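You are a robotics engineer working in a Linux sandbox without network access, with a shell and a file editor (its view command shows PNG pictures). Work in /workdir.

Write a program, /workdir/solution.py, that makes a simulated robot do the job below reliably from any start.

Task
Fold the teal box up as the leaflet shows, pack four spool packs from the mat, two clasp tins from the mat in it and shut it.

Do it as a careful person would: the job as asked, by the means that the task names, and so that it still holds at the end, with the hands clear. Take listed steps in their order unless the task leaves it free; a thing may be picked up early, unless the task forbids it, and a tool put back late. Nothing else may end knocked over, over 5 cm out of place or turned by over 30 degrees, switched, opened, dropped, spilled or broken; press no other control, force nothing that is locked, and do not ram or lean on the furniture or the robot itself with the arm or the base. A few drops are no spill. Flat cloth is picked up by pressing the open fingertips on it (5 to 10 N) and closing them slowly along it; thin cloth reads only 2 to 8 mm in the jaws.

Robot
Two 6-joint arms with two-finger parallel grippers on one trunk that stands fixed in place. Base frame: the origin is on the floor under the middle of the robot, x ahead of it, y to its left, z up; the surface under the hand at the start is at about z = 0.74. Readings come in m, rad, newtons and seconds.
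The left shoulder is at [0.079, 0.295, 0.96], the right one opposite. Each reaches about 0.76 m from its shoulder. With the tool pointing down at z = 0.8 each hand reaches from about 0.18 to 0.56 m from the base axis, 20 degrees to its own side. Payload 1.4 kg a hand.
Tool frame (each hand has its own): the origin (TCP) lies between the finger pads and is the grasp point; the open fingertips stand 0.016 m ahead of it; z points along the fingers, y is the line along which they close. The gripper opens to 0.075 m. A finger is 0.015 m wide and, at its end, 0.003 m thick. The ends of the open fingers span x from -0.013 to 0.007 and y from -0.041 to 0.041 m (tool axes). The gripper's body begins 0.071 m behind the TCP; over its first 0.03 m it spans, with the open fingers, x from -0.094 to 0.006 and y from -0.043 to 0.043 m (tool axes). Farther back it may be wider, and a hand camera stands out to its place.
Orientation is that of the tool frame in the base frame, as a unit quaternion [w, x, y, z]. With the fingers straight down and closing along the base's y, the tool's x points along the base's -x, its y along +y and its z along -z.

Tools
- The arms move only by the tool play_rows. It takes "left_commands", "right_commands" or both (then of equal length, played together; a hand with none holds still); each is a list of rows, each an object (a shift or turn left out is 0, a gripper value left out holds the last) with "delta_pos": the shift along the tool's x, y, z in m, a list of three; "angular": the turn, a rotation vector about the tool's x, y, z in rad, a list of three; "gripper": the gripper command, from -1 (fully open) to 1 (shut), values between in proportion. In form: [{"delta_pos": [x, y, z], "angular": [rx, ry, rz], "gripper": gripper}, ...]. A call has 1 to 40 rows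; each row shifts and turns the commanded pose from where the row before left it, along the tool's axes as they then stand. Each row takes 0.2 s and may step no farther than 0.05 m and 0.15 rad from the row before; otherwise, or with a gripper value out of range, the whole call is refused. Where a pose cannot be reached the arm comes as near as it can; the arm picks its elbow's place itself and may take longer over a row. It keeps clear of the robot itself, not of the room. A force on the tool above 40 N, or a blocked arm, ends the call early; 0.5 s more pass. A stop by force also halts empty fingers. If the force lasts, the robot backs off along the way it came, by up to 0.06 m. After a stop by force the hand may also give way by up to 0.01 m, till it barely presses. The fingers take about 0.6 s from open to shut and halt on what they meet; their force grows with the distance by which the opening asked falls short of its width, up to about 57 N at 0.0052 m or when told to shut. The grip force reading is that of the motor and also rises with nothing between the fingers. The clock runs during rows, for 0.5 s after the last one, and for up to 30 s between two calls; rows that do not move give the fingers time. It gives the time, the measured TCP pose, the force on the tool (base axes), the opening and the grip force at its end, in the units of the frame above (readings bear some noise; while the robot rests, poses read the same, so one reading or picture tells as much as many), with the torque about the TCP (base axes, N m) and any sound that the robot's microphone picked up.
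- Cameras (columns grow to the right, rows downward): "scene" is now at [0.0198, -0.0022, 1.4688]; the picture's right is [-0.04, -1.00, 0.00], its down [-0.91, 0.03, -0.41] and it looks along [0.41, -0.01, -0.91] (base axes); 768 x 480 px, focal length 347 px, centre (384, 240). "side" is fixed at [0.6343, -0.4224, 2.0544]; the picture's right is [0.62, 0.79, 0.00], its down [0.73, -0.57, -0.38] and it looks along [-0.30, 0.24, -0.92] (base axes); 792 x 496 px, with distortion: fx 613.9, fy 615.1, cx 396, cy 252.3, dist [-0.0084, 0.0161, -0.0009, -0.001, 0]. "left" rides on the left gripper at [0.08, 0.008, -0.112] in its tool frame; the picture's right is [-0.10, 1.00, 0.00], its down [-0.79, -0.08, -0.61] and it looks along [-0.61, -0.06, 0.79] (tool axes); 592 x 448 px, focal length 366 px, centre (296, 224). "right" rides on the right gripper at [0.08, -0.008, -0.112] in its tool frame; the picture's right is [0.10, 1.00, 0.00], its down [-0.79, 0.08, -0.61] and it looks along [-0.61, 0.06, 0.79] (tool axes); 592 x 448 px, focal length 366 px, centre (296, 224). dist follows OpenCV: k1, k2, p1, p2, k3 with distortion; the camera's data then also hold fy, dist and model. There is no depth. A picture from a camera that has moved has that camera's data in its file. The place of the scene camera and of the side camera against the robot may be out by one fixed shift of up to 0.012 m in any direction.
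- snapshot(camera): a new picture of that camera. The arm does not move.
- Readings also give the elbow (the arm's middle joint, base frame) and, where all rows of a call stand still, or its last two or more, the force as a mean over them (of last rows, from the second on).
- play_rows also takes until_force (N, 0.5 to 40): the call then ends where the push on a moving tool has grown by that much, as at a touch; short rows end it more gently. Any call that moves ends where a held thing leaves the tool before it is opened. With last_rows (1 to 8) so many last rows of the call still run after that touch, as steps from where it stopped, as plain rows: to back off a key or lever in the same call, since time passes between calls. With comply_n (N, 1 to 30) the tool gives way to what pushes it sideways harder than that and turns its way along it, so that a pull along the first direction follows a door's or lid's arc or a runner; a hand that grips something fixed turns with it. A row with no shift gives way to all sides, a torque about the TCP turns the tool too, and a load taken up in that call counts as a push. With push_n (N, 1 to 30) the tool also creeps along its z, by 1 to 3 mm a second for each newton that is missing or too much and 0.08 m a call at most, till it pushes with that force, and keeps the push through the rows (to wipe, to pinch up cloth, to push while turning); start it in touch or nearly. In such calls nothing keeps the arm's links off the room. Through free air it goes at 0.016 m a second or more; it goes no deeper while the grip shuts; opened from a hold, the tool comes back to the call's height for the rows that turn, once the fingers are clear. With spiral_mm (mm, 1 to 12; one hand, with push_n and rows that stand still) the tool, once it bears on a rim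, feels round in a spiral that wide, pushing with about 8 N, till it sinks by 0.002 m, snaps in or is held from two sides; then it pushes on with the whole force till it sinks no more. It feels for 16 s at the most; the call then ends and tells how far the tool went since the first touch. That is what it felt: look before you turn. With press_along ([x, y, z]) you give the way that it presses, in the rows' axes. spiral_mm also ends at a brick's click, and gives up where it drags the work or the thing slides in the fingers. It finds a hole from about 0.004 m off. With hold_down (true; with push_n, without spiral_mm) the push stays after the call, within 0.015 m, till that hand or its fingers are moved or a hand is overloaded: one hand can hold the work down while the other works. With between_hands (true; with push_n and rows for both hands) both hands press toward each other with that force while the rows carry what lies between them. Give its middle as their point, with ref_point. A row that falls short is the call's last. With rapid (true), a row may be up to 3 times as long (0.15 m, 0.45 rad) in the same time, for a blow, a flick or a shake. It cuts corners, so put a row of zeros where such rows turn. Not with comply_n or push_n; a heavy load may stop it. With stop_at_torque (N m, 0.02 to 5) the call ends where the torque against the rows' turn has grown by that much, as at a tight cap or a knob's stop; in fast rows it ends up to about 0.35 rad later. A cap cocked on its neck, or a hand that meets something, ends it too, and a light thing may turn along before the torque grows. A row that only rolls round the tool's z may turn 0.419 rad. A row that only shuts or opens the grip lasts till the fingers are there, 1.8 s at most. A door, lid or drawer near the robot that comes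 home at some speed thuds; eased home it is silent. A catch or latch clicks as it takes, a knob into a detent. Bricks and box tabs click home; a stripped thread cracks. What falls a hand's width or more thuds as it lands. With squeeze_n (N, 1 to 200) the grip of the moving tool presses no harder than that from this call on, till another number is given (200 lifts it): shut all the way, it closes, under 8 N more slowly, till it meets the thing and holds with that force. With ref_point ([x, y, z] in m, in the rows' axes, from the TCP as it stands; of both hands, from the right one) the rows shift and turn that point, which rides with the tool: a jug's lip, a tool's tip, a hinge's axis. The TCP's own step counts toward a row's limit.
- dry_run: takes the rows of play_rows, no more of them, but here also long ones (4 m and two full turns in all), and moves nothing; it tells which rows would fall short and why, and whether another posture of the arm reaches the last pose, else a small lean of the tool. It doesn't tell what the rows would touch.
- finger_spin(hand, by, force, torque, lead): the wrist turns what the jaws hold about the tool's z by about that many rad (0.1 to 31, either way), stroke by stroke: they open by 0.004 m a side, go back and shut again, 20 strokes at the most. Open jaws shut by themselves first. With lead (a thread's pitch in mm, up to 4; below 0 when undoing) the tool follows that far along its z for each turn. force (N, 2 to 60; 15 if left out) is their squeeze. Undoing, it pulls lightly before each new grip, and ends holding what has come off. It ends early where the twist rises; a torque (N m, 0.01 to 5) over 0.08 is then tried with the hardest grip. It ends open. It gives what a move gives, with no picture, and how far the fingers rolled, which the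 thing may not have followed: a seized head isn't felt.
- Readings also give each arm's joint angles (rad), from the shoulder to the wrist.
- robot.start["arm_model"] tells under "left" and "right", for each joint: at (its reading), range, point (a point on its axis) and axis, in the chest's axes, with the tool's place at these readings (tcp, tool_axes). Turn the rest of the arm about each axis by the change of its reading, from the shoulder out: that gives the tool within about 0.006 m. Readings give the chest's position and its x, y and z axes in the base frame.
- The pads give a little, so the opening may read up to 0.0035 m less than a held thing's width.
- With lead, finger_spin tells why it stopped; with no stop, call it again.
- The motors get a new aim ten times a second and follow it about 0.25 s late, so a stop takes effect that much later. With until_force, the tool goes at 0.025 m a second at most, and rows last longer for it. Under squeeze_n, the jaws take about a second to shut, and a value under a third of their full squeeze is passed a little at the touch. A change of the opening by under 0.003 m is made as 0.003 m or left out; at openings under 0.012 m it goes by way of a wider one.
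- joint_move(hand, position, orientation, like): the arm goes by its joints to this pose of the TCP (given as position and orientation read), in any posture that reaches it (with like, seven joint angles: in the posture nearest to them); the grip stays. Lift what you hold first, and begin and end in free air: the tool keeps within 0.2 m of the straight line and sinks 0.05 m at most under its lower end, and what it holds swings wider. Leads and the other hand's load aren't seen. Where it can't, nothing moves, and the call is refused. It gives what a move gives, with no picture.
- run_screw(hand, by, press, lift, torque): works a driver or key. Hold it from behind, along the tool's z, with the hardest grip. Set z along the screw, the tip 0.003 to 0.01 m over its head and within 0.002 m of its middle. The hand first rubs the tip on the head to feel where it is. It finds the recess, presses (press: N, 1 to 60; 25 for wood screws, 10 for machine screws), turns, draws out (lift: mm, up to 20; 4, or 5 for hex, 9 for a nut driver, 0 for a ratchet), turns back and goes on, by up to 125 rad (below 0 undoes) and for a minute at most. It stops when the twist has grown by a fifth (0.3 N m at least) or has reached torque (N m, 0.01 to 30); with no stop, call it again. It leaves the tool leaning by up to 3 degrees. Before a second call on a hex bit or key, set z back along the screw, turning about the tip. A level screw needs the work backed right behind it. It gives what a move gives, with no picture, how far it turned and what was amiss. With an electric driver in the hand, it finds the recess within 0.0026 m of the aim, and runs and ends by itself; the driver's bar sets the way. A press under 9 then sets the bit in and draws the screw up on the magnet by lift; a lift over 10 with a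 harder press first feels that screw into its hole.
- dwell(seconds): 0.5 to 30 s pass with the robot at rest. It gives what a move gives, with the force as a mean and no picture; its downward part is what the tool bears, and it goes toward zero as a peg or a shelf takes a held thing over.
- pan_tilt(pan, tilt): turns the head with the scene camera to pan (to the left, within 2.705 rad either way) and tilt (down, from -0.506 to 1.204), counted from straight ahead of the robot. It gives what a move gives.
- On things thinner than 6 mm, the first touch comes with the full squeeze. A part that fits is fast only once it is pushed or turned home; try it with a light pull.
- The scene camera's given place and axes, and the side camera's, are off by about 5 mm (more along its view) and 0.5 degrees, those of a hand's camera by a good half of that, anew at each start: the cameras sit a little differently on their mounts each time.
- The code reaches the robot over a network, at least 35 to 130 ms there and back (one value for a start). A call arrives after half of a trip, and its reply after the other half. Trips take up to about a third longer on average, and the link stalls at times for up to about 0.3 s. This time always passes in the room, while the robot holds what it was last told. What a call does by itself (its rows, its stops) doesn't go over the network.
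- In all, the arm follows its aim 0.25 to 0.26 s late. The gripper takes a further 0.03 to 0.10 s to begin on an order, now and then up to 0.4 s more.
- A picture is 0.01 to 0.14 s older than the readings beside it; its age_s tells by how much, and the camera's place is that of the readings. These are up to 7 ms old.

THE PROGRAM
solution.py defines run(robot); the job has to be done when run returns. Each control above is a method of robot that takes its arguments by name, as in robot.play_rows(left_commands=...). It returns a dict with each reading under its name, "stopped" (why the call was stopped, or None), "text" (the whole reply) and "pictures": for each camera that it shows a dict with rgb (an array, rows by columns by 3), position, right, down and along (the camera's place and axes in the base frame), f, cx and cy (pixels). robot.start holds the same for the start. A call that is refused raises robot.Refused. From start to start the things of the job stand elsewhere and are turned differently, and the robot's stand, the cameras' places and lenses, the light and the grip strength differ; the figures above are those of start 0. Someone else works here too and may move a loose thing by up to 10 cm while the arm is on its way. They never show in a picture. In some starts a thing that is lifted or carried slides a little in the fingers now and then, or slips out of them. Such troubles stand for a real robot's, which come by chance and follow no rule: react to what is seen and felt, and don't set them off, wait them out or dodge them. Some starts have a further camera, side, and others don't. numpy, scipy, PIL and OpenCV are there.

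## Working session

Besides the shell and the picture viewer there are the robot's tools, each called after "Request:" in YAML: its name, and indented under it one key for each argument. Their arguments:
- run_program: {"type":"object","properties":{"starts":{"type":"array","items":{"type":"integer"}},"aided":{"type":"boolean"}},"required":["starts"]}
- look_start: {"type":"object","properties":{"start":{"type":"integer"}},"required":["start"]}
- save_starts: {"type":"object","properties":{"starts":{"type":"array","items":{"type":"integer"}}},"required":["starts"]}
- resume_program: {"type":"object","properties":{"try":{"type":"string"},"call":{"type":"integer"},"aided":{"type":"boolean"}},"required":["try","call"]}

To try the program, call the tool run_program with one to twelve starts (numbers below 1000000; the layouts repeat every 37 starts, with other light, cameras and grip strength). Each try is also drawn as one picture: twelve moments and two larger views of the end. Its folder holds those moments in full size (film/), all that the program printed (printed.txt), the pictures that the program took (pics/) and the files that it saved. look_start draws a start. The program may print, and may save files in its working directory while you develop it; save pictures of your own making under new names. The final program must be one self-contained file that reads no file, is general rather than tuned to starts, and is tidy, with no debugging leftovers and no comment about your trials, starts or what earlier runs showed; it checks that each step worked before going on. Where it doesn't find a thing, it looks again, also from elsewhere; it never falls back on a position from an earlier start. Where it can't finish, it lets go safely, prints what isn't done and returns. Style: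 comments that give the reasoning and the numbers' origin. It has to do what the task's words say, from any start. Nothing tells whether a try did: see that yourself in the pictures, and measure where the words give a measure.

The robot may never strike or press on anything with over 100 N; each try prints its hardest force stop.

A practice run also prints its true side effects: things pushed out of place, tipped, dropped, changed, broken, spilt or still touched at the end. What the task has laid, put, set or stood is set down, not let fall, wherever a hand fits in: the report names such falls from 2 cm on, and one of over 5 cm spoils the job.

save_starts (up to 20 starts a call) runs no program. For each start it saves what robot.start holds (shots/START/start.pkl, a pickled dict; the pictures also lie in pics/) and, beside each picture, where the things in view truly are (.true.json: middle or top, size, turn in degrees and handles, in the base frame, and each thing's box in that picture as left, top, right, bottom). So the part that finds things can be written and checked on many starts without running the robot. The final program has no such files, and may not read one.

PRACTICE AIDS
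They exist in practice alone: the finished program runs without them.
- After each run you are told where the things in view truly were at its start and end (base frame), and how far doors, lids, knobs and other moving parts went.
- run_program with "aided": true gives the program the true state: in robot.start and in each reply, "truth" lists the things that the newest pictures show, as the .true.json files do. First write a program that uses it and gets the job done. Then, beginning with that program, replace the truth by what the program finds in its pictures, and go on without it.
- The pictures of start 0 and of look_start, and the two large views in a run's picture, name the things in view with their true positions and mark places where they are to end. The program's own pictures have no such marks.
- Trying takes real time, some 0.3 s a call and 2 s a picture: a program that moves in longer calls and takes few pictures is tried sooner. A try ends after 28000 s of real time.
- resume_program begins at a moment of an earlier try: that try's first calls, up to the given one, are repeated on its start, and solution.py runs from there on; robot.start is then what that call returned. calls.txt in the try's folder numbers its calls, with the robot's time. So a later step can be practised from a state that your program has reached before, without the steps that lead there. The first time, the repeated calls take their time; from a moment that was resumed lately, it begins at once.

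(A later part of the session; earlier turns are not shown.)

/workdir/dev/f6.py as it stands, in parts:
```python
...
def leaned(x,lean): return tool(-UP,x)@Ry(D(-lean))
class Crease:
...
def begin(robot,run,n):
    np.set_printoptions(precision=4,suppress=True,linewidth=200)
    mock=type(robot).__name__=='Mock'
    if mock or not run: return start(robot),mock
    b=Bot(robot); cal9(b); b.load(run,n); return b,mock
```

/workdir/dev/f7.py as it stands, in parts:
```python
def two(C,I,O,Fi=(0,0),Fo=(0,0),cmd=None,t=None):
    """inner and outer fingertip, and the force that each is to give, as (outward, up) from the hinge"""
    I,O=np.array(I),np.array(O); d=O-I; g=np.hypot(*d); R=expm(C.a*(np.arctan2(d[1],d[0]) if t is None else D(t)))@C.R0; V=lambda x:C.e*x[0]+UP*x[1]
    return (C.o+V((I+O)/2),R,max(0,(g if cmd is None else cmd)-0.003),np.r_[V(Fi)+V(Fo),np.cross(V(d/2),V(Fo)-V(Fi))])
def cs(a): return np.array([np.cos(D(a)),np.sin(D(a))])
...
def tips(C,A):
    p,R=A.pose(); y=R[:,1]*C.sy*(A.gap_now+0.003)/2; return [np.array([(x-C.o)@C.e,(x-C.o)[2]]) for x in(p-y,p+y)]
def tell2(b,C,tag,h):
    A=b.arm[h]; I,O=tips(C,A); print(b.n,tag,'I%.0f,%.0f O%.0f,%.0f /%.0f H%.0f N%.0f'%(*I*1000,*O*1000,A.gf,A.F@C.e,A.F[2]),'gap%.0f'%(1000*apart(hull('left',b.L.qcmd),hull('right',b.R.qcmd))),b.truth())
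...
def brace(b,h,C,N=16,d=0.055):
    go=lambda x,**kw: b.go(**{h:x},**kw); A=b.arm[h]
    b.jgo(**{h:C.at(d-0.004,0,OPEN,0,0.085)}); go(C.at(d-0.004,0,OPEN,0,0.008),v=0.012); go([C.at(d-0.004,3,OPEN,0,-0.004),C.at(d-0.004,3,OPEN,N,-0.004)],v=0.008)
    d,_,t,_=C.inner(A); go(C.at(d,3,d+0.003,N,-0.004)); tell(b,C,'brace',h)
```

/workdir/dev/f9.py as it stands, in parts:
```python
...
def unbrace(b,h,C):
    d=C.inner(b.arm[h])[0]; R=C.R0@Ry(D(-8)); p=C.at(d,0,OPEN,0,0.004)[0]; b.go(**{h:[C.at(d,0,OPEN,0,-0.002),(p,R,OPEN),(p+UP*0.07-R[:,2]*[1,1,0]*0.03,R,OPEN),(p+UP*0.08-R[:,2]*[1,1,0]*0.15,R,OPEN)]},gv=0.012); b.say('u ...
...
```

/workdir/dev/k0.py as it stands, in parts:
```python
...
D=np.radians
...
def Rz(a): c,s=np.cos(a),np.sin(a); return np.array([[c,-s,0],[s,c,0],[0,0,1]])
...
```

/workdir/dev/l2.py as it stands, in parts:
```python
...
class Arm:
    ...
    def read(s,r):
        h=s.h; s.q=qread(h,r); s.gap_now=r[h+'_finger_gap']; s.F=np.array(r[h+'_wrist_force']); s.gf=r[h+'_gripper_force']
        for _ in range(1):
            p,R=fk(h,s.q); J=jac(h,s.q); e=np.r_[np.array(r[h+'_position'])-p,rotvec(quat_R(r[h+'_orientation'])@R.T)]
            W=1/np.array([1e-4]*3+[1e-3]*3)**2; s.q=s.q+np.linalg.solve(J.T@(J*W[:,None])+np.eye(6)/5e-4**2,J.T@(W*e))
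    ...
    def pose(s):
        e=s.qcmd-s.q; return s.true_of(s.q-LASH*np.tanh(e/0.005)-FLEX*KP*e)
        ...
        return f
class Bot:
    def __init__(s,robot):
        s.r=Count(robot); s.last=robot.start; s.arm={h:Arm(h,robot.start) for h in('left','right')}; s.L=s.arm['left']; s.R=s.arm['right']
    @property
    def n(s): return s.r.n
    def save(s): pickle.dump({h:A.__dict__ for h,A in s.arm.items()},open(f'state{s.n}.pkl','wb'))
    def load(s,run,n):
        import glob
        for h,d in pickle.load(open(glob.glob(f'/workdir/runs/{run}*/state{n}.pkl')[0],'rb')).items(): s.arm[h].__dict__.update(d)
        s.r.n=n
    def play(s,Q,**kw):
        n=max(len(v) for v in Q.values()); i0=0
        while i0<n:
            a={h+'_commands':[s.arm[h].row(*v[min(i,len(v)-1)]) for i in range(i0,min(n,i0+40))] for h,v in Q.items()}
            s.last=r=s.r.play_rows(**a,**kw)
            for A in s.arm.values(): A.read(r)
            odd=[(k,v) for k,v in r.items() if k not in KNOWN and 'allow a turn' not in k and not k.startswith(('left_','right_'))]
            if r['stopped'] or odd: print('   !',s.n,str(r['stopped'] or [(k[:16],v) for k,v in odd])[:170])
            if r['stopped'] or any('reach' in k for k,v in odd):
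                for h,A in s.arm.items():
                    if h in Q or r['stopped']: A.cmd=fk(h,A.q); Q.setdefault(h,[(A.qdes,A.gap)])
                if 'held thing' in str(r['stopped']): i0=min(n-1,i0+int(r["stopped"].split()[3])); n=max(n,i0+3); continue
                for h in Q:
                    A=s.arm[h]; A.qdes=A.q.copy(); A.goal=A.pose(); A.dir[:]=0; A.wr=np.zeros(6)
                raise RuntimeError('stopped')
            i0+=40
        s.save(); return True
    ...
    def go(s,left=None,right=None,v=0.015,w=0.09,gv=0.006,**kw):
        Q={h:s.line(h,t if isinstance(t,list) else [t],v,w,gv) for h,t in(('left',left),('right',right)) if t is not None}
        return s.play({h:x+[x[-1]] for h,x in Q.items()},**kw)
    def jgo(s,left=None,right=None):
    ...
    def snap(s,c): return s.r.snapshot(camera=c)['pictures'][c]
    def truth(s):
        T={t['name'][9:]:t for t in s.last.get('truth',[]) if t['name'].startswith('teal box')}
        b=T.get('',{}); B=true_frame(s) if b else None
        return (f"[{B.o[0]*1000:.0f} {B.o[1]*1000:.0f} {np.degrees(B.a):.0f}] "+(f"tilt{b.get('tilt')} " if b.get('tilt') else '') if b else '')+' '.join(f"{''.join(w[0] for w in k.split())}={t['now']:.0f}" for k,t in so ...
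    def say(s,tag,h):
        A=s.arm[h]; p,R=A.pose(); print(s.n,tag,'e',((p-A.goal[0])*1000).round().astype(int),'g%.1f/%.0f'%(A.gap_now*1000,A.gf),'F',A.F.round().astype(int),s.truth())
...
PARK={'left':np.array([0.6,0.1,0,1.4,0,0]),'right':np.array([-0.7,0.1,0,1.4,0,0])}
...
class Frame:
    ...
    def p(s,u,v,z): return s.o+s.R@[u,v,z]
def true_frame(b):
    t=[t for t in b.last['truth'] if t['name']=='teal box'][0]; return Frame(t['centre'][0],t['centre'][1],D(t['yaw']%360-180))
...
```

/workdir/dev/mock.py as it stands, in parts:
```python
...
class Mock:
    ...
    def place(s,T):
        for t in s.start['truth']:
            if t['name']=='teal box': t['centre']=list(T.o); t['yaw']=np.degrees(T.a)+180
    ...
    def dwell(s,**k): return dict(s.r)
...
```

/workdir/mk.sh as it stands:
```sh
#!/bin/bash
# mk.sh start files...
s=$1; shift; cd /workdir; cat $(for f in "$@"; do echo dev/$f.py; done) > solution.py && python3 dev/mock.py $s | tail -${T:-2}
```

Request:
resume_program:
  try: "081_start9"
  call: 237
  aided: true

```text
start 9: the program ran to its end; ended at 775 s after 59 calls; force stops 0; side effects: none; picture: runs/083_start9/film.png
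truly, at the start (base frame, m): teal box middle [0.397, -0.143, 0.741], turned -173.0 degrees; spool pack middle [0.456, 0.171, 0.759], turned -85.0 degrees; teal box inside top [0.397, -0.145, 0.743], turned -173.0 degrees; spool pack middle [0.368, 0.173, 0.759], turned -96.0 degrees; spool pack middle [0.371, 0.267, 0.759], turned -87.0 degrees; spool pack middle [0.459, 0.265, 0.759], turned -93.0 degrees; clasp tin middle [0.544, 0.169, 0.756], turned -91.0 degrees; clasp tin middle [0.547, 0.263, 0.756], turned -91.0 degrees; teal box right front ear middle [0.262, -0.046, 0.741], turned to -0.0 degrees (shut 90.0, open 0.0); teal box wall top middle [0.38, -0.001, 0.741], turned to -0.0 degrees (shut 90.0, open 0.0); teal box front wall middle [0.384, -0.03, 0.741], turned to -0.0 degrees (shut 90.0, open 0.0); teal box inner wall middle [0.377, 0.028, 0.741], turned to -0.0 degrees (shut 90.0, open 0.0); teal box right side middle [0.275, -0.157, 0.741], turned to 0.0 degrees (shut 90.0, open 0.0); mat middle [0.457, 0.218, 0.742], turned -91.0 degrees; teal box right back ear middle [0.288, -0.269, 0.741], turned to 0.0 degrees (shut 90.0, open 0.0); teal box left front ear middle [0.506, -0.017, 0.741], turned to -0.0 degrees (shut 90.0, open 0.0)
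truly, at the end (base frame, m): teal box middle [0.391, -0.15, 0.741], turned -176.0 degrees; spool pack middle [0.456, 0.171, 0.759], turned -85.0 degrees; teal box inside top [0.391, -0.152, 0.743], turned -176.0 degrees; spool pack middle [0.368, 0.173, 0.759], turned -96.0 degrees; spool pack middle [0.371, 0.267, 0.759], turned -87.0 degrees; spool pack middle [0.459, 0.265, 0.759], turned -93.0 degrees; clasp tin middle [0.544, 0.169, 0.756], turned -91.0 degrees; clasp tin middle [0.547, 0.263, 0.756], turned -91.0 degrees; teal box right lid wing middle [0.314, -0.38, 0.762], turned to 92.0 degrees (shut 90.0, open 0.0); teal box lid flap middle [0.411, -0.474, 0.742], turned to 0.3 degrees (shut 90.0, open 0.0); teal box lid middle [0.405, -0.371, 0.742], turned to -0.0 degrees (shut 90.0, open 0.0); teal box right back ear middle [0.325, -0.238, 0.772], turned to 89.3 degrees (shut 90.0, open 0.0); teal box left lid wing middle [0.498, -0.369, 0.762], turned to 87.3 degrees (shut 90.0, open 0.0); teal box back wall middle [0.398, -0.263, 0.742], turned to 0.0 degrees (shut 90.0, open 0.0); mat middle [0.457, 0.218, 0.742], turned -91.0 degrees; teal box left back ear middle [0.464, -0.23, 0.769], turned to 88.7 degrees (shut 90.0, open 0.0)
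truly, parts that move: teal box right front ear turns from 90 (shut) to 0 (open) degrees: -0 at the start, -0 to 90.2 on the way, 88.9 at the end; teal box wall top turns from 90 (shut) to 0 (open) degrees: -0 at the start, -0.3 to 98.5 on the way, 57.4 at the end; teal box front wall turns from 90 (shut) to 0 (open) degrees: -0 at the start, -0.2 to 90.5 on the way, 51.6 at the end; teal box inner wall turns from 90 (shut) to 0 (open) degrees: -0 at the start, -0 to 68.3 on the way, 37 at the end; teal box right side turns from 90 (shut) to 0 (open) degrees: 0 at the start, 0 to 90 on the way, 88.6 at the end; teal box right back ear turns from 90 (shut) to 0 (open) degrees: 0 at the start, 0 to 89.5 on the way, 89.3 at the end; teal box left front ear turns from 90 (shut) to 0 (open) degrees: -0 at the start, -0 to 90.2 on the way, 88 at the end; teal box left side turns from 90 (shut) to 0 (open) degrees: 87.7 at the start, 87.5 to 87.7 on the way, 87.5 at the end
) [ 1.4 -0. ] I-30,88 O-28,85 /40 H7 N5 gap86 [389 -148 5] fw=87 iw=6 lfe=89 rbe=89 rfe=89 rs=89 wt=46
270 over (-36,80) [1.4 0.2] I-39,80 O-37,78 /40 H7 N6 gap83 [389 -148 5] fw=90 iw=8 lfe=90 rbe=89 rfe=90 rs=89 wt=53
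271 over (-43,66) [1.6 0.4] I-44,63 O-42,60 /39 H4 N6 gap102 [389 -148 5] fw=90 iw=10 lfe=90 rbe=89 rfe=90 rs=89 wt=77
272 over (-44,53) [1.5 1.1] I-43,48 O-41,46 /39 H3 N8 gap114 [389 -148 5] fw=90 iw=12 lfe=90 rbe=89 rfe=90 rs=90 wt=96
273 over (-43,45) [1.2 2. ] I-44,45 O-42,42 /39 H-1 N8 gap130 [389 -148 5] fw=90 iw=15 lfe=90 rbe=89 rfe=90 rs=90 wt=98
274 held I-44,45 O-42,42 /39 H0 N8 gap129 [389 -148 5] fw=90 iw=15 lfe=90 rbe=89 rfe=90 rs=90 wt=98
275 off I64,117 O66,114 /39 H-6 N-4 gap178 [389 -148 5] fw=52 lbe=89 rbe=89 rfe=89 rs=89 wt=56
277 under I-29,91 O20,30 /0 H7 N3 gap123 [389 -148 5] fw=73 iw=2 lfe=88 rbe=89 rfe=89 rs=89 wt=66
278 raise (15,40) [0. 0.] I-46,109 O2,47 /0 H5 N-6 gap84 [389 -148 5] fw=90 lfe=90 rbe=89 rfe=90 rs=89 wt=56
279 raise (4,42) [ 2.  -1.1] I-48,103 O1,43 /0 H10 N3 gap91 [389 -148 5] fw=90 lfe=90 rbe=89 rfe=90 rs=89 wt=56
280 tuck-30 (-28,74 3,37) dz-1.2 I-31,80 O-0,42 /2 H5 N7 gap95 [390 -150 4] fw=90 lfe=90 rbe=89 rfe=90 rs=88 wt=56
281 tuck-15 (-32,65 3,31) dz-2.0 I-36,70 O-1,35 /1 H12 N5 gap94 [390 -150 4] fw=90 iw=2 lfe=90 rbe=89 rfe=90 rs=88 wt=67
282 tuck0 (-35,56 2,29) dz-2.7 I-39,57 O-2,30 /0 H10 N8 gap119 [390 -150 4] fw=90 iw=7 lfe=90 rbe=89 rfe=90 rs=89 wt=86
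283 tuck15 (-36,47 2,25) dz-2.8 I-39,46 O-1,24 /1 H4 N7 gap114 [390 -150 4] fw=90 iw=14 lfe=90 rbe=89 rfe=90 rs=90 wt=98
284 tuck30 (-35,39 2,23) dz-2.6 I-37,40 O-1,23 /2 H6 N9 gap97 [390 -150 4] fw=90 iw=26 lfe=90 rbe=89 rfe=90 rs=90 wt=98
285 tuck45 (-31,32 1,21) dz-2.7 I-34,29 O-0,18 /2 H5 N5 gap76 [390 -150 4] fw=90 iw=46 lfe=90 rbe=89 rfe=90 rs=90 wt=98
286 tuck60 (-25,25 2,20) dz-2.2 I-27,23 O-1,18 /3 H8 N5 gap56 [390 -150 4] fw=90 iw=62 lfe=90 rbe=89 rfe=90 rs=90 wt=97
287 tuck75 (-17,22 2,19) dz-1.9 I-25,23 O-2,19 /46 H11 N2 gap41 [390 -150 4] fw=89 iw=64 lfe=90 rbe=89 rfe=90 rs=90 wt=96
288 ease I-23,22 O-1,19 /44 H9 N4 gap54 [390 -150 4] fw=89 iw=66 lfe=90 rbe=89 rfe=90 rs=90 wt=95
289 squeeze I-24,22 O-2,21 /43 H11 N3 gap22 [390 -150 4] fw=89 iw=68 lfe=90 rbe=89 rfe=90 rs=90 wt=93
291 off I-46,93 O32,94 /0 H-0 N-4 gap50 [390 -150 4] fw=52 iw=37 lfe=88 rbe=89 rfe=89 rs=89 wt=58
293 unbraced e [-3  1  1] g74.8/0 F [-6  5  0] [391 -150 4] fw=52 iw=37 lfe=88 rbe=89 rfe=89 rlw=92 wt=57
296 [391 -150 4] lbe=89 llw=87 rbe=89 rlw=92
```

```bash
cd /workdir
cat > dev/e41.py <<'EOF'
def finish(b,h,C):
    A=b.arm[h]; go=lambda x,**kw: b.go(**{h:x},**kw)
    for I,t,Fi in(((-0.030,0.018),-10,(5,-3)),((-0.031,0.010),-4,(4,-3)),((-0.029,0.005),-1,(4,-3))):
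        I=np.array(I); O=I+cs(t)*(0.0015-I[0])/cs(t)[0]; W=two(C,I,O,Fi,(-4,0)); go(W,gv=0.007,v=0.006); tell2(b,C,'down',h)
    for g in(0.022,0.016,0.010,0.003):
        W=two(C,(0.0015-max(g,0.01),0.006),(0.0015,0.006),cmd=g); go([W[:3]+(-UP*2,)]*3,squeeze_n=200); tell2(b,C,'squeeze',h)
    b.snap(h); p,R=W[:2]; go([(p,R,0.02),(p,R,0.075),(p+UP*0.09,R,0.075)],gv=0.006); tell2(b,C,'off',h); b.snap(h)
def run(robot):
    b,mock=begin(robot,'083',285); h='right'; A=b.R
    if mock: b.r.r.place(Frame(0.390,-0.150,D(4)))
    B=true_frame(b); C=Crease(B.p(-0.0965,-0.035,0),-B.u,-B.v,0.053,24)
    def front(u=0): B=true_frame(b); return Crease(B.p(u,0.0865,0),B.v,-B.u,0.0598,20)
    if mock: brace(b,'right',C); b.jgo(left=two(front(),(-0.034,0.029),(0,0.018)))
    finish(b,'left',front())
    unbrace(b,'right',C); b.jgo(right=PARK['right'],left=PARK['left']); b.snap('scene'); b.jgo(right=PARK['right']); print(b.n,b.truth())
EOF
T=14 ./mk.sh 9 k0 l2 f6 f7 f8 f9 e41; head -14 runs/083_start9/printed.txt
```

```text
8 brace d51 z-1 t3 g54/0 H1 N0 [390 -150 4] 
10 down I-31,18 O1,12 /0 H1 N0 gap46 [390 -150 4] 
11 down I-31,10 O1,7 /0 H1 N0 gap26 [390 -150 4] 
12 down I-29,5 O1,4 /0 H1 N0 gap15 [390 -150 4] 
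13 squeeze I-21,6 O1,6 /0 H1 N0 gap16 [390 -150 4] 
14 squeeze I-14,6 O2,6 /0 H1 N0 gap20 [390 -150 4] 
15 squeeze I-8,6 O2,6 /0 H1 N0 gap24 [390 -150 4] 
16 squeeze I-4,6 O-1,6 /0 H1 N0 gap24 [390 -150 4] 
18 off I-41,96 O37,96 /0 H1 N0 gap30 [390 -150 4] 
20 unbraced e [ 0 -1  0] g75.0/0 F [0 0 0] [390 -150 4] 
23 [390 -150 4] 
calls 18
244 carried e [-2 -1  2] g45.3/0 F [ 0 -1 -4] [389 -150 5] lbe=89 lfe=88 rbe=90 rfe=89 rs=81
249 shut d9 z6 t-2 g70/9 H4 N22 [389 -147 5] lfe=88 ls=88 rfe=89 rs=81
250  crack d3 z6 t18 g63/6 H6 N13 [389 -147 5] iw=12 lfe=88 ls=88 rfe=89 rs=81 wt=12
251 down I47,29 O62,10 /0 H3 N4 gap123 [389 -147 5] iw=12 lfe=88 ls=88 rfe=89 rs=81 wt=12
252 under I28,30 O45,10 /2 H3 N-7 gap78 [389 -147 5] iw=12 lfe=88 ls=88 rfe=89 rs=81 wt=12
253 take I24,39 O40,19 /2 H3 N-8 gap49 [389 -148 5] iw=14 lfe=88 ls=88 rfe=89 rs=81 wt=20
253  pin d1 z6 t18 g67/0 H-4 N21 [389 -148 5] iw=14 lfe=88 ls=88 rfe=89 rs=81 wt=20
254 sweep43 I16,49 O32,29 /2 H5 N-8 gap36 [388 -148 5] iw=14 lfe=88 ls=88 rfe=89 rs=81 wt=34
255 sweep56 I6,57 O22,38 /2 H4 N-7 gap30 [388 -148 5] iw=14 lfe=88 ls=88 rfe=89 rs=81 wt=51
257 off I101,117 O117,98 /0 H-2 N-5 gap94 [388 -148 5] lfe=88 ls=88 rfe=89 rs=81 wt=28
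263 brace d48 z5 t4 g53/0 H6 N22 [388 -148 5] lbe=89 rbe=89 rfe=89 rs=89
265 under I79,22 O95,3 /0 H5 N4 gap205 [388 -148 5] fw=3 iw=4 lfe=88 rbe=89 rfe=89 rs=89 wt=37
266 over (75,52) [0. 0.] I44,90 O59,70 /0 H3 N-6 gap150 [389 -148 5] fw=37 iw=7 lfe=88 rbe=89 rfe=89 rs=89 wt=48
267 over (45,80) [ 2. -2.] I50,67 O52,65 /39 H4 N-6 gap144 [389 -148 5] fw=34 iw=6 lfe=88 rbe=89 rfe=89 rs=89 wt=43
```

```bash
cd /workdir; python3 - <<'EOF'
s=open('dev/e41.py').read()
s=s.replace("    finish(b,'left',front())\n    unbrace(b,'right',C); b.jgo","    F=front(); unbrace(b,'right',C); finish(b,'left',F)\n    b.jgo")
open('dev/e41.py','w').write(s)
EOF
T=14 ./mk.sh 9 k0 l2 f6 f7 f8 f9 e41
```

```text
8 brace d51 z-1 t3 g54/0 H1 N0 [390 -150 4] 
10 unbraced e [ 0 -1  0] g75.0/0 F [0 0 0] [390 -150 4] 
11 down I-31,18 O1,12 /0 H1 N0 gap126 [390 -150 4] 
12 down I-31,10 O1,7 /0 H1 N0 gap106 [390 -150 4] 
13 down I-29,5 O1,4 /0 H1 N0 gap98 [390 -150 4] 
14 squeeze I-21,6 O1,6 /0 H1 N0 gap99 [390 -150 4] 
15 squeeze I-14,6 O2,6 /0 H1 N0 gap104 [390 -150 4] 
16 squeeze I-8,6 O2,6 /0 H1 N0 gap107 [390 -150 4] 
17 squeeze I-4,6 O-1,6 /0 H1 N0 gap107 [390 -150 4] 
19 off I-41,96 O37,96 /0 H1 N0 gap128 [390 -150 4] 
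23 [390 -150 4] 
calls 18
```

Request:
resume_program:
  try: "083_start9"
  call: 285
  aided: true

```text
start 9: the program ran to its end; ended at 791 s after 15 calls; force stops 0; side effects: none; picture: runs/084_start9/film.png
truly, at the start (base frame, m): teal box middle [0.397, -0.143, 0.741], turned -173.0 degrees; spool pack middle [0.456, 0.171, 0.759], turned -85.0 degrees; teal box inside top [0.397, -0.145, 0.743], turned -173.0 degrees; spool pack middle [0.368, 0.173, 0.759], turned -96.0 degrees; spool pack middle [0.371, 0.267, 0.759], turned -87.0 degrees; spool pack middle [0.459, 0.265, 0.759], turned -93.0 degrees; clasp tin middle [0.544, 0.169, 0.756], turned -91.0 degrees; clasp tin middle [0.547, 0.263, 0.756], turned -91.0 degrees; teal box right front ear middle [0.262, -0.046, 0.741], turned to -0.0 degrees (shut 90.0, open 0.0); teal box wall top middle [0.38, -0.001, 0.741], turned to -0.0 degrees (shut 90.0, open 0.0); teal box front wall middle [0.384, -0.03, 0.741], turned to -0.0 degrees (shut 90.0, open 0.0); teal box inner wall middle [0.377, 0.028, 0.741], turned to -0.0 degrees (shut 90.0, open 0.0); teal box right side middle [0.275, -0.157, 0.741], turned to 0.0 degrees (shut 90.0, open 0.0); mat middle [0.457, 0.218, 0.742], turned -91.0 degrees; teal box right back ear middle [0.288, -0.269, 0.741], turned to 0.0 degrees (shut 90.0, open 0.0); teal box left front ear middle [0.506, -0.017, 0.741], turned to -0.0 degrees (shut 90.0, open 0.0)
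truly, at the end (base frame, m): teal box middle [0.395, -0.153, 0.741], turned -176.0 degrees; spool pack middle [0.456, 0.171, 0.759], turned -85.0 degrees; teal box inside top [0.395, -0.155, 0.743], turned -176.0 degrees; spool pack middle [0.368, 0.173, 0.759], turned -96.0 degrees; spool pack middle [0.371, 0.267, 0.759], turned -87.0 degrees; spool pack middle [0.459, 0.265, 0.759], turned -93.0 degrees; clasp tin middle [0.544, 0.169, 0.756], turned -91.0 degrees; clasp tin middle [0.547, 0.263, 0.756], turned -91.0 degrees; teal box right lid wing middle [0.319, -0.384, 0.762], turned to 92.0 degrees (shut 90.0, open 0.0); teal box lid flap middle [0.418, -0.477, 0.742], turned to 0.3 degrees (shut 90.0, open 0.0); teal box lid middle [0.41, -0.374, 0.741], turned to 0.0 degrees (shut 90.0, open 0.0); teal box right back ear middle [0.333, -0.242, 0.769], turned to 88.5 degrees (shut 90.0, open 0.0); teal box left lid wing middle [0.503, -0.371, 0.762], turned to 87.3 degrees (shut 90.0, open 0.0); teal box back wall middle [0.403, -0.266, 0.742], turned to -0.0 degrees (shut 90.0, open 0.0); mat middle [0.457, 0.218, 0.742], turned -91.0 degrees; teal box left back ear middle [0.468, -0.233, 0.769], turned to 88.0 degrees (shut 90.0, open 0.0)
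truly, parts that move: teal box right front ear turns from 90 (shut) to 0 (open) degrees: -0 at the start, -0 to 90.2 on the way, 89.6 at the end; teal box wall top turns from 90 (shut) to 0 (open) degrees: -0 at the start, -0.3 to 98.5 on the way, 69.6 at the end; teal box front wall turns from 90 (shut) to 0 (open) degrees: -0 at the start, -0.2 to 90.5 on the way, 89.8 at the end; teal box inner wall turns from 90 (shut) to 0 (open) degrees: -0 at the start, -0 to 109 on the way, 108.9 at the end; teal box right side turns from 90 (shut) to 0 (open) degrees: 0 at the start, 0 to 90 on the way, 88.4 at the end; teal box right back ear turns from 90 (shut) to 0 (open) degrees: 0 at the start, 0 to 89.5 on the way, 88.5 at the end; teal box left front ear turns from 90 (shut) to 0 (open) degrees: -0 at the start, -0 to 90.2 on the way, 89.6 at the end; teal box left side turns from 90 (shut) to 0 (open) degrees: 87.7 at the start, 87.5 to 90 on the way, 88.4 at the end
286 unbraced e [-4 -1  1] g75.0/0 F [-7  3  0] [390 -150 4] fw=90 iw=50 lfe=90 rbe=89 rfe=90 rlw=92 rs=90 wt=98
287 down I-28,19 O2,15 /1 H8 N4 gap129 [391 -149 4] fw=90 iw=57 lfe=90 ls=90 rbe=89 rfe=90 rs=90 wt=98
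288 down I-30,15 O0,13 /2 H11 N4 gap108 [392 -150 3] fw=90 iw=58 lfe=90 ls=90 rbe=89 rfe=90 rs=90 wt=98
289 down I-30,11 O0,11 /2 H11 N5 gap100 [392 -150 3] fw=90 iw=60 lfe=90 ls=90 rbe=89 rfe=90 rs=90 wt=98
290 squeeze I-31,14 O-7,14 /17 H10 N2 gap101 [395 -158 3] tilt1 fw=89 iw=81 lfe=90 ls=90 rbe=89 rfe=90 rs=89 wt=84
   ! 291 stopped in row 3 (left hand): the held thing left the tool; the commanded pose is now the measured one
292 squeeze I-20,6 O-4,5 /1 H-9 N1 gap111 [395 -155 4] fw=90 iw=106 lfe=90 rbe=89 rfe=90 rlw=92 rs=88 wt=70
293 squeeze I-17,6 O-5,6 /24 H-8 N0 gap117 [395 -156 4] tilt1 fw=90 iw=109 lfe=90 rbe=88 rfe=90 rlw=92 rs=88 wt=71
294 squeeze I-15,6 O-3,6 /24 H-7 N0 gap117 [395 -154 4] tilt1 fw=90 iw=109 lfe=90 rbe=88 rfe=90 rlw=92 rs=88 wt=72
296 off I-38,89 O39,90 /0 H-1 N-4 gap134 [395 -153 4] fw=90 iw=109 lfe=90 rbe=88 rfe=90 rlw=92 wt=70
300 [395 -153 4] lbe=88 llw=87 rbe=88 rlw=92
```

```bash
cd /workdir; tail -18 runs/084_start9/calls.txt | cut -c1-260; ls runs/084_start9/pics; grep -rl -i "click" runs/*/printed.txt runs/*/calls.txt | head; cat dev/mon.py; python3 dev/mon.py 084 left
```

```text
283 749.6 s play_rows
284 750.8 s play_rows
285 752.5 s play_rows
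286 757.0 s play_rows
287 758.7 s play_rows
288 759.9 s play_rows
289 760.9 s play_rows
290 762.5 s play_rows
291 764.2 s play_rows
292 765.4 s play_rows
293 766.9 s play_rows
294 778.1 s play_rows
295 778.1 s snapshot
296 783.0 s play_rows
297 783.1 s snapshot
298 789.3 s play_rows
299 789.5 s snapshot
300 790.8 s play_rows
360_left.json
360_left.png
362_left.json
362_left.png
365_scene.json
365_scene.png
import sys,glob,cv2,numpy as np
# usage: mon.py run cam(s) [first last] [cols] -> view/a.png
run=glob.glob(f'/workdir/runs/{sys.argv[1]}*')[0]; cams=sys.argv[2].split(',')
a,b=(int(sys.argv[3]),int(sys.argv[4])) if len(sys.argv)>4 else (1,9999); cols=int(sys.argv[5]) if len(sys.argv)>5 else 3
fs=[f for f in sorted(glob.glob(run+'/pics/*.png')) if f.split('_')[-1][:-4] in cams and a<=int(f.split('/')[-1].split('_')[0])<=b]
w=min(592,1776//cols); h=int(w*448/592); ims=[]
for f in fs:
    im=cv2.imread(f)
    if 'scene' in f: im=im[110:362,218:551]
    if 'side' in f: im=im[150:440,240:623]
    im=cv2.resize(im,(w,h),interpolation=cv2.INTER_CUBIC if im.shape[1]<w else cv2.INTER_AREA); cv2.putText(im,f.split('/')[-1][:-4],(3,16),0,0.55,(0,255,255),2); ims.append(im)
while len(ims)%cols: ims.append(ims[0]*0)
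cv2.imwrite('/workdir/view/a.png',np.vstack([np.hstack(ims[i:i+cols]) for i in range(0,len(ims),cols)])); print(len(fs))
2
```

View /workdir/view/a.png

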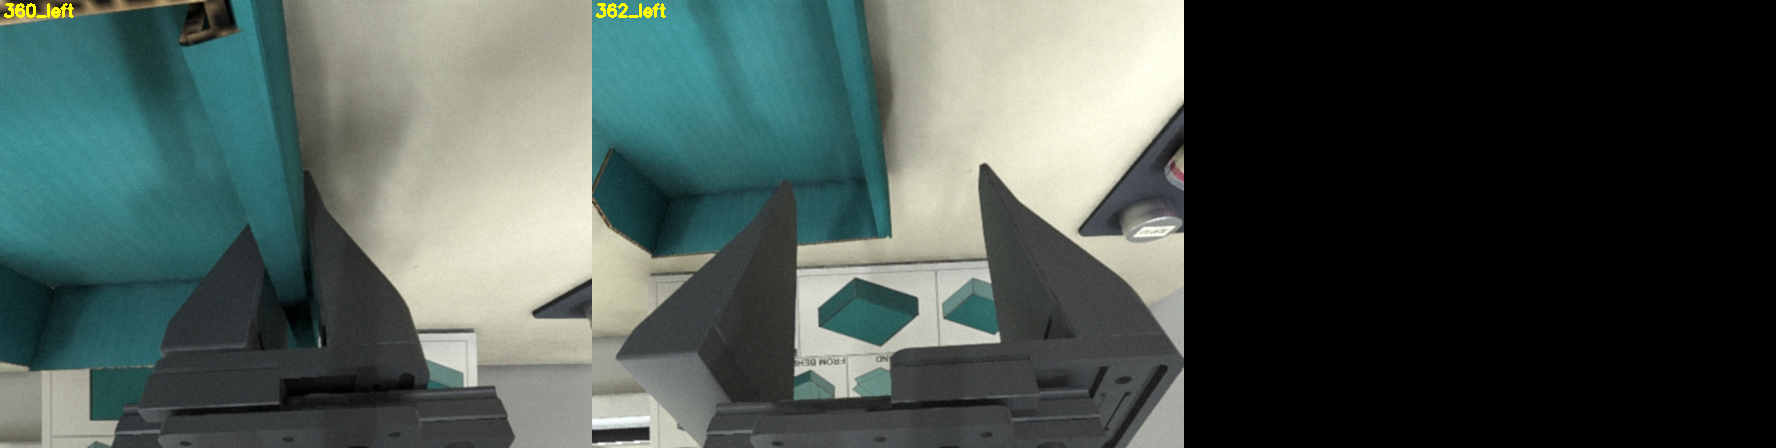

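```bash
cd /workdir; python3 - <<'EOF'
s=open('dev/l2.py').read()
s=s.replace("""print('   !',s.n,str(r['stopped'] or [(k[:16],v) for k,v in odd])[:170])""","""print('   !',s.n,str(r['stopped'] or '')[:80],str([(k[:16],v) for k,v in odd] or '')[:170])""")
open('dev/l2.py','w').write(s)
EOF
cat > dev/e42.py <<'EOF'
def run(robot):
    b,mock=begin(robot,'084',296); h='left'; A=b.L
    if mock: b.r.r.place(Frame(0.395,-0.153,D(4)))
    B=true_frame(b); p=B.p(-0.02,0.083,0.058); R=leaned(Rz(D(-70))@[-1,0,0],20)
    b.jgo(left=(p+UP*0.04,R,0)); b.go(left=(p+UP*0.006,R,0),v=0.012); e=A.pose()[0]-p; e[2]=0; p=p-e
    for f in(4,8,12,17,22):
        b.go(left=[(p-UP*0.004,R,0,-UP*f)]*4); b.say('press%d'%f,h); print([l for l in b.last.get('text','').split('\n') if 'sound' in l.lower() or 'click' in l.lower()])
    b.go(left=[(p,R,0),(p+UP*0.04,R,0)]); b.say('off',h)
    b.go(left=[(p+UP*0.04,R,0)]*25); b.say('later',h)
    B=true_frame(b); R=leaned([-1,0,0],20)
    b.jgo(left=(B.p(-0.02,0.04,0.1),R,0.075)); b.snap('left')
EOF
T=14 ./mk.sh 9 k0 l2 f6 f7 f8 f9 e42
```

```text
7 press4 e [0 0 0] g0.0/0 F [0 1 0] [395 -153 4] 
[]
8 press8 e [0 0 0] g0.0/0 F [0 1 0] [395 -153 4] 
[]
9 press12 e [0 0 0] g0.0/0 F [0 1 0] [395 -153 4] 
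[]
10 press17 e [0 0 0] g0.0/0 F [0 1 0] [395 -153 4] 
[]
11 press22 e [0 0 0] g0.0/0 F [0 1 0] [395 -153 4] 
[]
12 off e [0 0 0] g0.0/0 F [0 1 0] [395 -153 4] 
13 later e [0 0 0] g0.0/0 F [0 1 0] [395 -153 4] 
calls 12
```

Request:
resume_program:
  try: "084_start9"
  call: 296
  aided: true

```text
start 9: the program ran to its end; ended at 810 s after 11 calls; force stops 0; side effects: none; picture: runs/085_start9/film.png
truly, at the start (base frame, m): teal box middle [0.397, -0.143, 0.741], turned -173.0 degrees; spool pack middle [0.456, 0.171, 0.759], turned -85.0 degrees; teal box inside top [0.397, -0.145, 0.743], turned -173.0 degrees; spool pack middle [0.368, 0.173, 0.759], turned -96.0 degrees; spool pack middle [0.371, 0.267, 0.759], turned -87.0 degrees; spool pack middle [0.459, 0.265, 0.759], turned -93.0 degrees; clasp tin middle [0.544, 0.169, 0.756], turned -91.0 degrees; clasp tin middle [0.547, 0.263, 0.756], turned -91.0 degrees; teal box right front ear middle [0.262, -0.046, 0.741], turned to -0.0 degrees (shut 90.0, open 0.0); teal box wall top middle [0.38, -0.001, 0.741], turned to -0.0 degrees (shut 90.0, open 0.0); teal box front wall middle [0.384, -0.03, 0.741], turned to -0.0 degrees (shut 90.0, open 0.0); teal box inner wall middle [0.377, 0.028, 0.741], turned to -0.0 degrees (shut 90.0, open 0.0); teal box right side middle [0.275, -0.157, 0.741], turned to 0.0 degrees (shut 90.0, open 0.0); mat middle [0.457, 0.218, 0.742], turned -91.0 degrees; teal box right back ear middle [0.288, -0.269, 0.741], turned to 0.0 degrees (shut 90.0, open 0.0); teal box left front ear middle [0.506, -0.017, 0.741], turned to -0.0 degrees (shut 90.0, open 0.0)
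truly, at the end (base frame, m): teal box middle [0.395, -0.153, 0.742], turned -176.0 degrees; spool pack middle [0.456, 0.171, 0.759], turned -85.0 degrees; teal box inside top [0.395, -0.155, 0.743], turned -176.0 degrees; spool pack middle [0.368, 0.173, 0.759], turned -96.0 degrees; spool pack middle [0.371, 0.267, 0.759], turned -87.0 degrees; spool pack middle [0.459, 0.265, 0.759], turned -93.0 degrees; clasp tin middle [0.544, 0.169, 0.756], turned -91.0 degrees; clasp tin middle [0.547, 0.263, 0.756], turned -91.0 degrees; teal box wall top middle [0.389, -0.07, 0.796], turned to 69.8 degrees (shut 90.0, open 0.0); teal box right back ear middle [0.333, -0.242, 0.769], turned to 88.5 degrees (shut 90.0, open 0.0); teal box inner wall middle [0.389, -0.074, 0.771], turned to 108.2 degrees (shut 90.0, open 0.0); teal box front wall middle [0.388, -0.067, 0.768], turned to 89.8 degrees (shut 90.0, open 0.0); teal box right front ear middle [0.321, -0.075, 0.769], turned to 89.6 degrees (shut 90.0, open 0.0); teal box right side middle [0.298, -0.16, 0.768], turned to 88.3 degrees (shut 90.0, open 0.0); teal box right lid wing middle [0.32, -0.384, 0.762], turned to 92.0 degrees (shut 90.0, open 0.0); teal box left front ear middle [0.456, -0.065, 0.769], turned to 89.6 degrees (shut 90.0, open 0.0)
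truly, parts that move: teal box right front ear turns from 90 (shut) to 0 (open) degrees: -0 at the start, -0 to 90 on the way, 89.6 at the end; teal box wall top turns from 90 (shut) to 0 (open) degrees: -0 at the start, -0 to 97.9 on the way, 69.8 at the end; teal box front wall turns from 90 (shut) to 0 (open) degrees: -0 at the start, -0 to 90.4 on the way, 89.8 at the end; teal box inner wall turns from 90 (shut) to 0 (open) degrees: -0 at the start, -0 to 109 on the way, 108.2 at the end; teal box right side turns from 90 (shut) to 0 (open) degrees: 0 at the start, 0 to 90 on the way, 88.3 at the end; teal box right back ear turns from 90 (shut) to 0 (open) degrees: 0 at the start, 0 to 89.3 on the way, 88.5 at the end; teal box left front ear turns from 90 (shut) to 0 (open) degrees: -0 at the start, -0 to 90 on the way, 89.6 at the end; teal box back wall turns from 90 (shut) to 0 (open) degrees: 0.2 at the start, -0 to 0.2 on the way, -0 at the end
299 press4 e [-4  2  2] g0.0/37 F [-3  2  8] [395 -153 4] fw=90 iw=109 lfe=90 rbe=88 rfe=90 rlw=92 rs=88 wt=70
[]
300 press8 e [-4  2  2] g0.0/37 F [-2  0 13] [395 -153 4] fw=90 iw=109 lfe=90 rbe=88 rfe=90 rlw=92 rs=88 wt=70
[]
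301 press12 e [-4  1  2] g0.0/37 F [ 0  0 17] [395 -153 4] fw=90 iw=108 lfe=90 rbe=88 rfe=90 rlw=92 rs=88 wt=70
[]
302 press17 e [-5  1  1] g0.0/37 F [ 0  0 22] [395 -153 4] fw=90 iw=108 lfe=90 rbe=88 rfe=90 rlw=92 rs=88 wt=70
[]
303 press22 e [-5  1  1] g0.0/37 F [ 0 -2 22] [395 -153 4] fw=90 iw=108 lfe=90 rbe=88 rfe=90 rlw=92 rs=88 wt=70
[]
304 off e [-2  2 -6] g0.0/37 F [-1 -2 -4] [395 -153 4] fw=90 iw=108 lfe=90 rbe=88 rfe=90 rlw=92 wt=70
305 later e [-1  2 -5] g0.0/37 F [ 0 -2 -3] [395 -153 4] fw=90 iw=108 lfe=90 rbe=88 rfe=90 rlw=92 wt=70
```

```bash
cd /workdir; ls runs/085_start9/pics; python3 - <<'EOF'
import cv2,glob,numpy as np
a=cv2.imread(sorted(glob.glob('/workdir/runs/085_start9/pics/*left.png'))[-1])
fs=sorted(glob.glob('/workdir/runs/028_start9/pics/*left.png')); print(len(fs))
b=cv2.imread(fs[len(fs)//2])
cv2.imwrite('/workdir/view/a.png',cv2.resize(np.hstack([a,b]),None,fx=1.6,fy=1.6,interpolation=cv2.INTER_CUBIC))
EOF
```

```text
375_left.json
375_left.png
1
```

View /workdir/view/a.png

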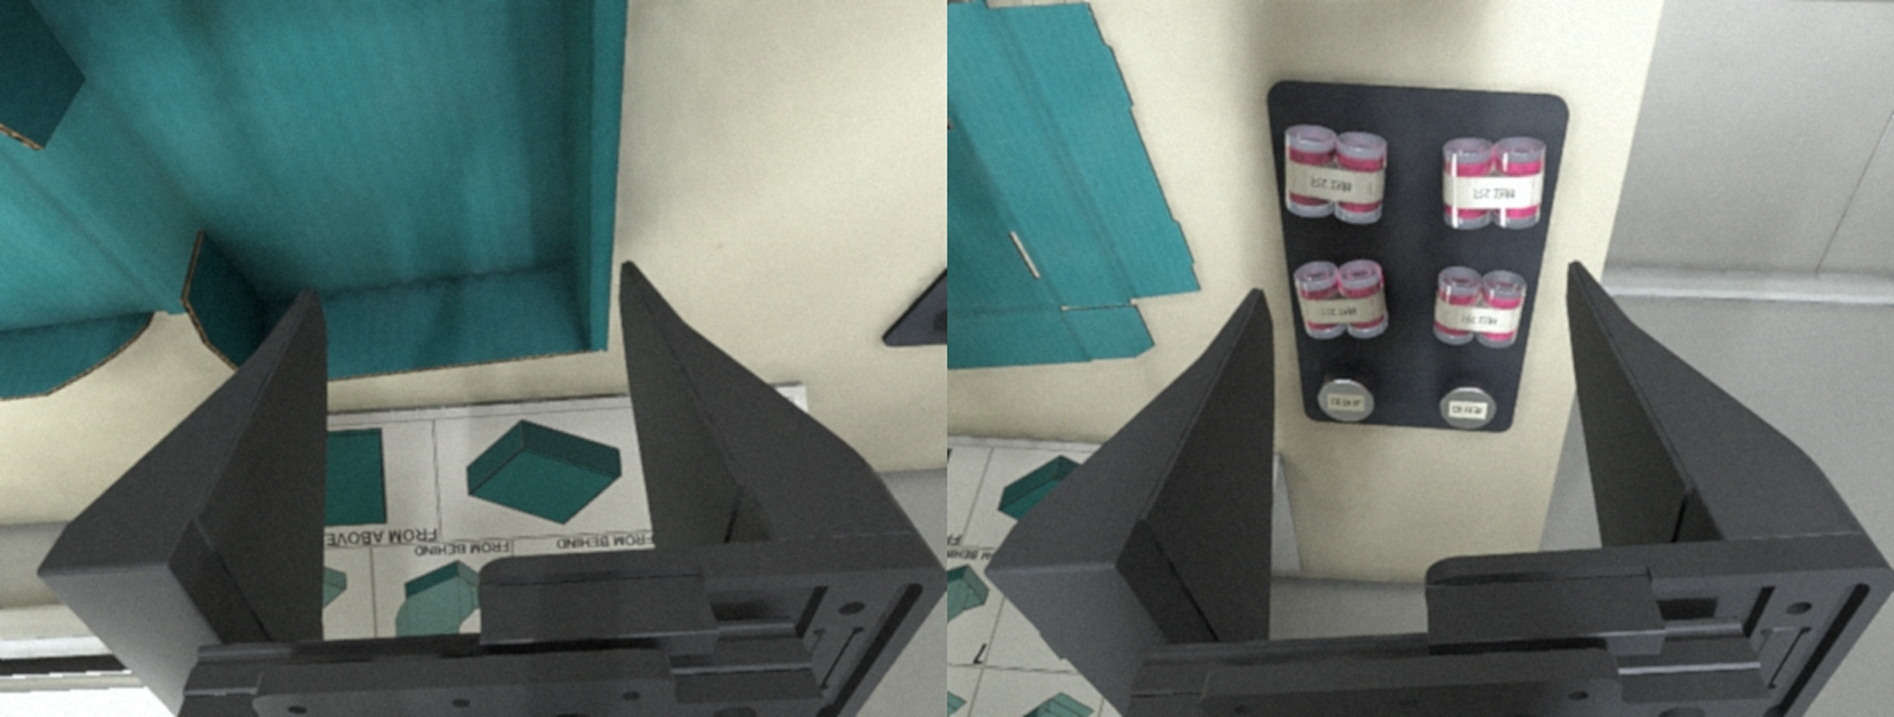

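```bash
cd /workdir; python3 - <<'EOF'
s=open('dev/l2.py').read()
s=s.replace("""{t['now']:.0f}" for""","""{t['now']:.{s.dp}f}" for""").replace("class Bot:\n","class Bot:\n    dp=0\n")
open('dev/l2.py','w').write(s)
EOF
cat > dev/e41.py <<'EOF'
def finish(b,h,C):
    A=b.arm[h]; go=lambda x,**kw: b.go(**{h:x},**kw)
    for I,t,Fi in(((-0.030,0.018),-10,(5,-3)),((-0.031,0.010),-4,(4,-3))):
        I=np.array(I); O=I+cs(t)*(0.0015-I[0])/cs(t)[0]; W=two(C,I,O,Fi,(-4,0)); go(W,gv=0.007,v=0.006); tell2(b,C,'down',h)
    I,O=tips(C,A); b.dp=1
    for g in(0.024,0.019,0.015,0.012,0.009,0.003,0.003,0.009,0.012,0.015,0.009,0.003,0.018):
        W=two(C,(O[0]-max(g,0.01),0.009),(O[0],0.009),cmd=g); go([W[:3]+(-UP*3,)]*3,squeeze_n=200); tell2(b,C,'squeeze%d %.1f'%(g*1000,A.gap_now*1000),h)
        if g==0.012: print(b.last.get('text'))
    p,R=W[:2]; go([(p,R,0.05),(p+UP*0.09,R,0.05)],gv=0.006); tell2(b,C,'off',h)
    for k in range(3):
        b.last=b.r.dwell(seconds=20); print(b.truth())
def run(robot):
    b,mock=begin(robot,'083',285); h='right'; A=b.R
    if mock: b.r.r.place(Frame(0.390,-0.150,D(4)))
    B=true_frame(b); C=Crease(B.p(-0.0965,-0.035,0),-B.u,-B.v,0.053,24)
    def front(u=0): B=true_frame(b); return Crease(B.p(u,0.0865,0),B.v,-B.u,0.0598,20)
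    if mock: brace(b,'right',C); b.jgo(left=two(front(),(-0.034,0.029),(0,0.018)))
    F=front(); unbrace(b,'right',C); finish(b,'left',F)
EOF
T=3 ./mk.sh 9 k0 l2 f6 f7 f8 f9 e41
```

```text
[390 -150 4] 
[390 -150 4] 
calls 24
```

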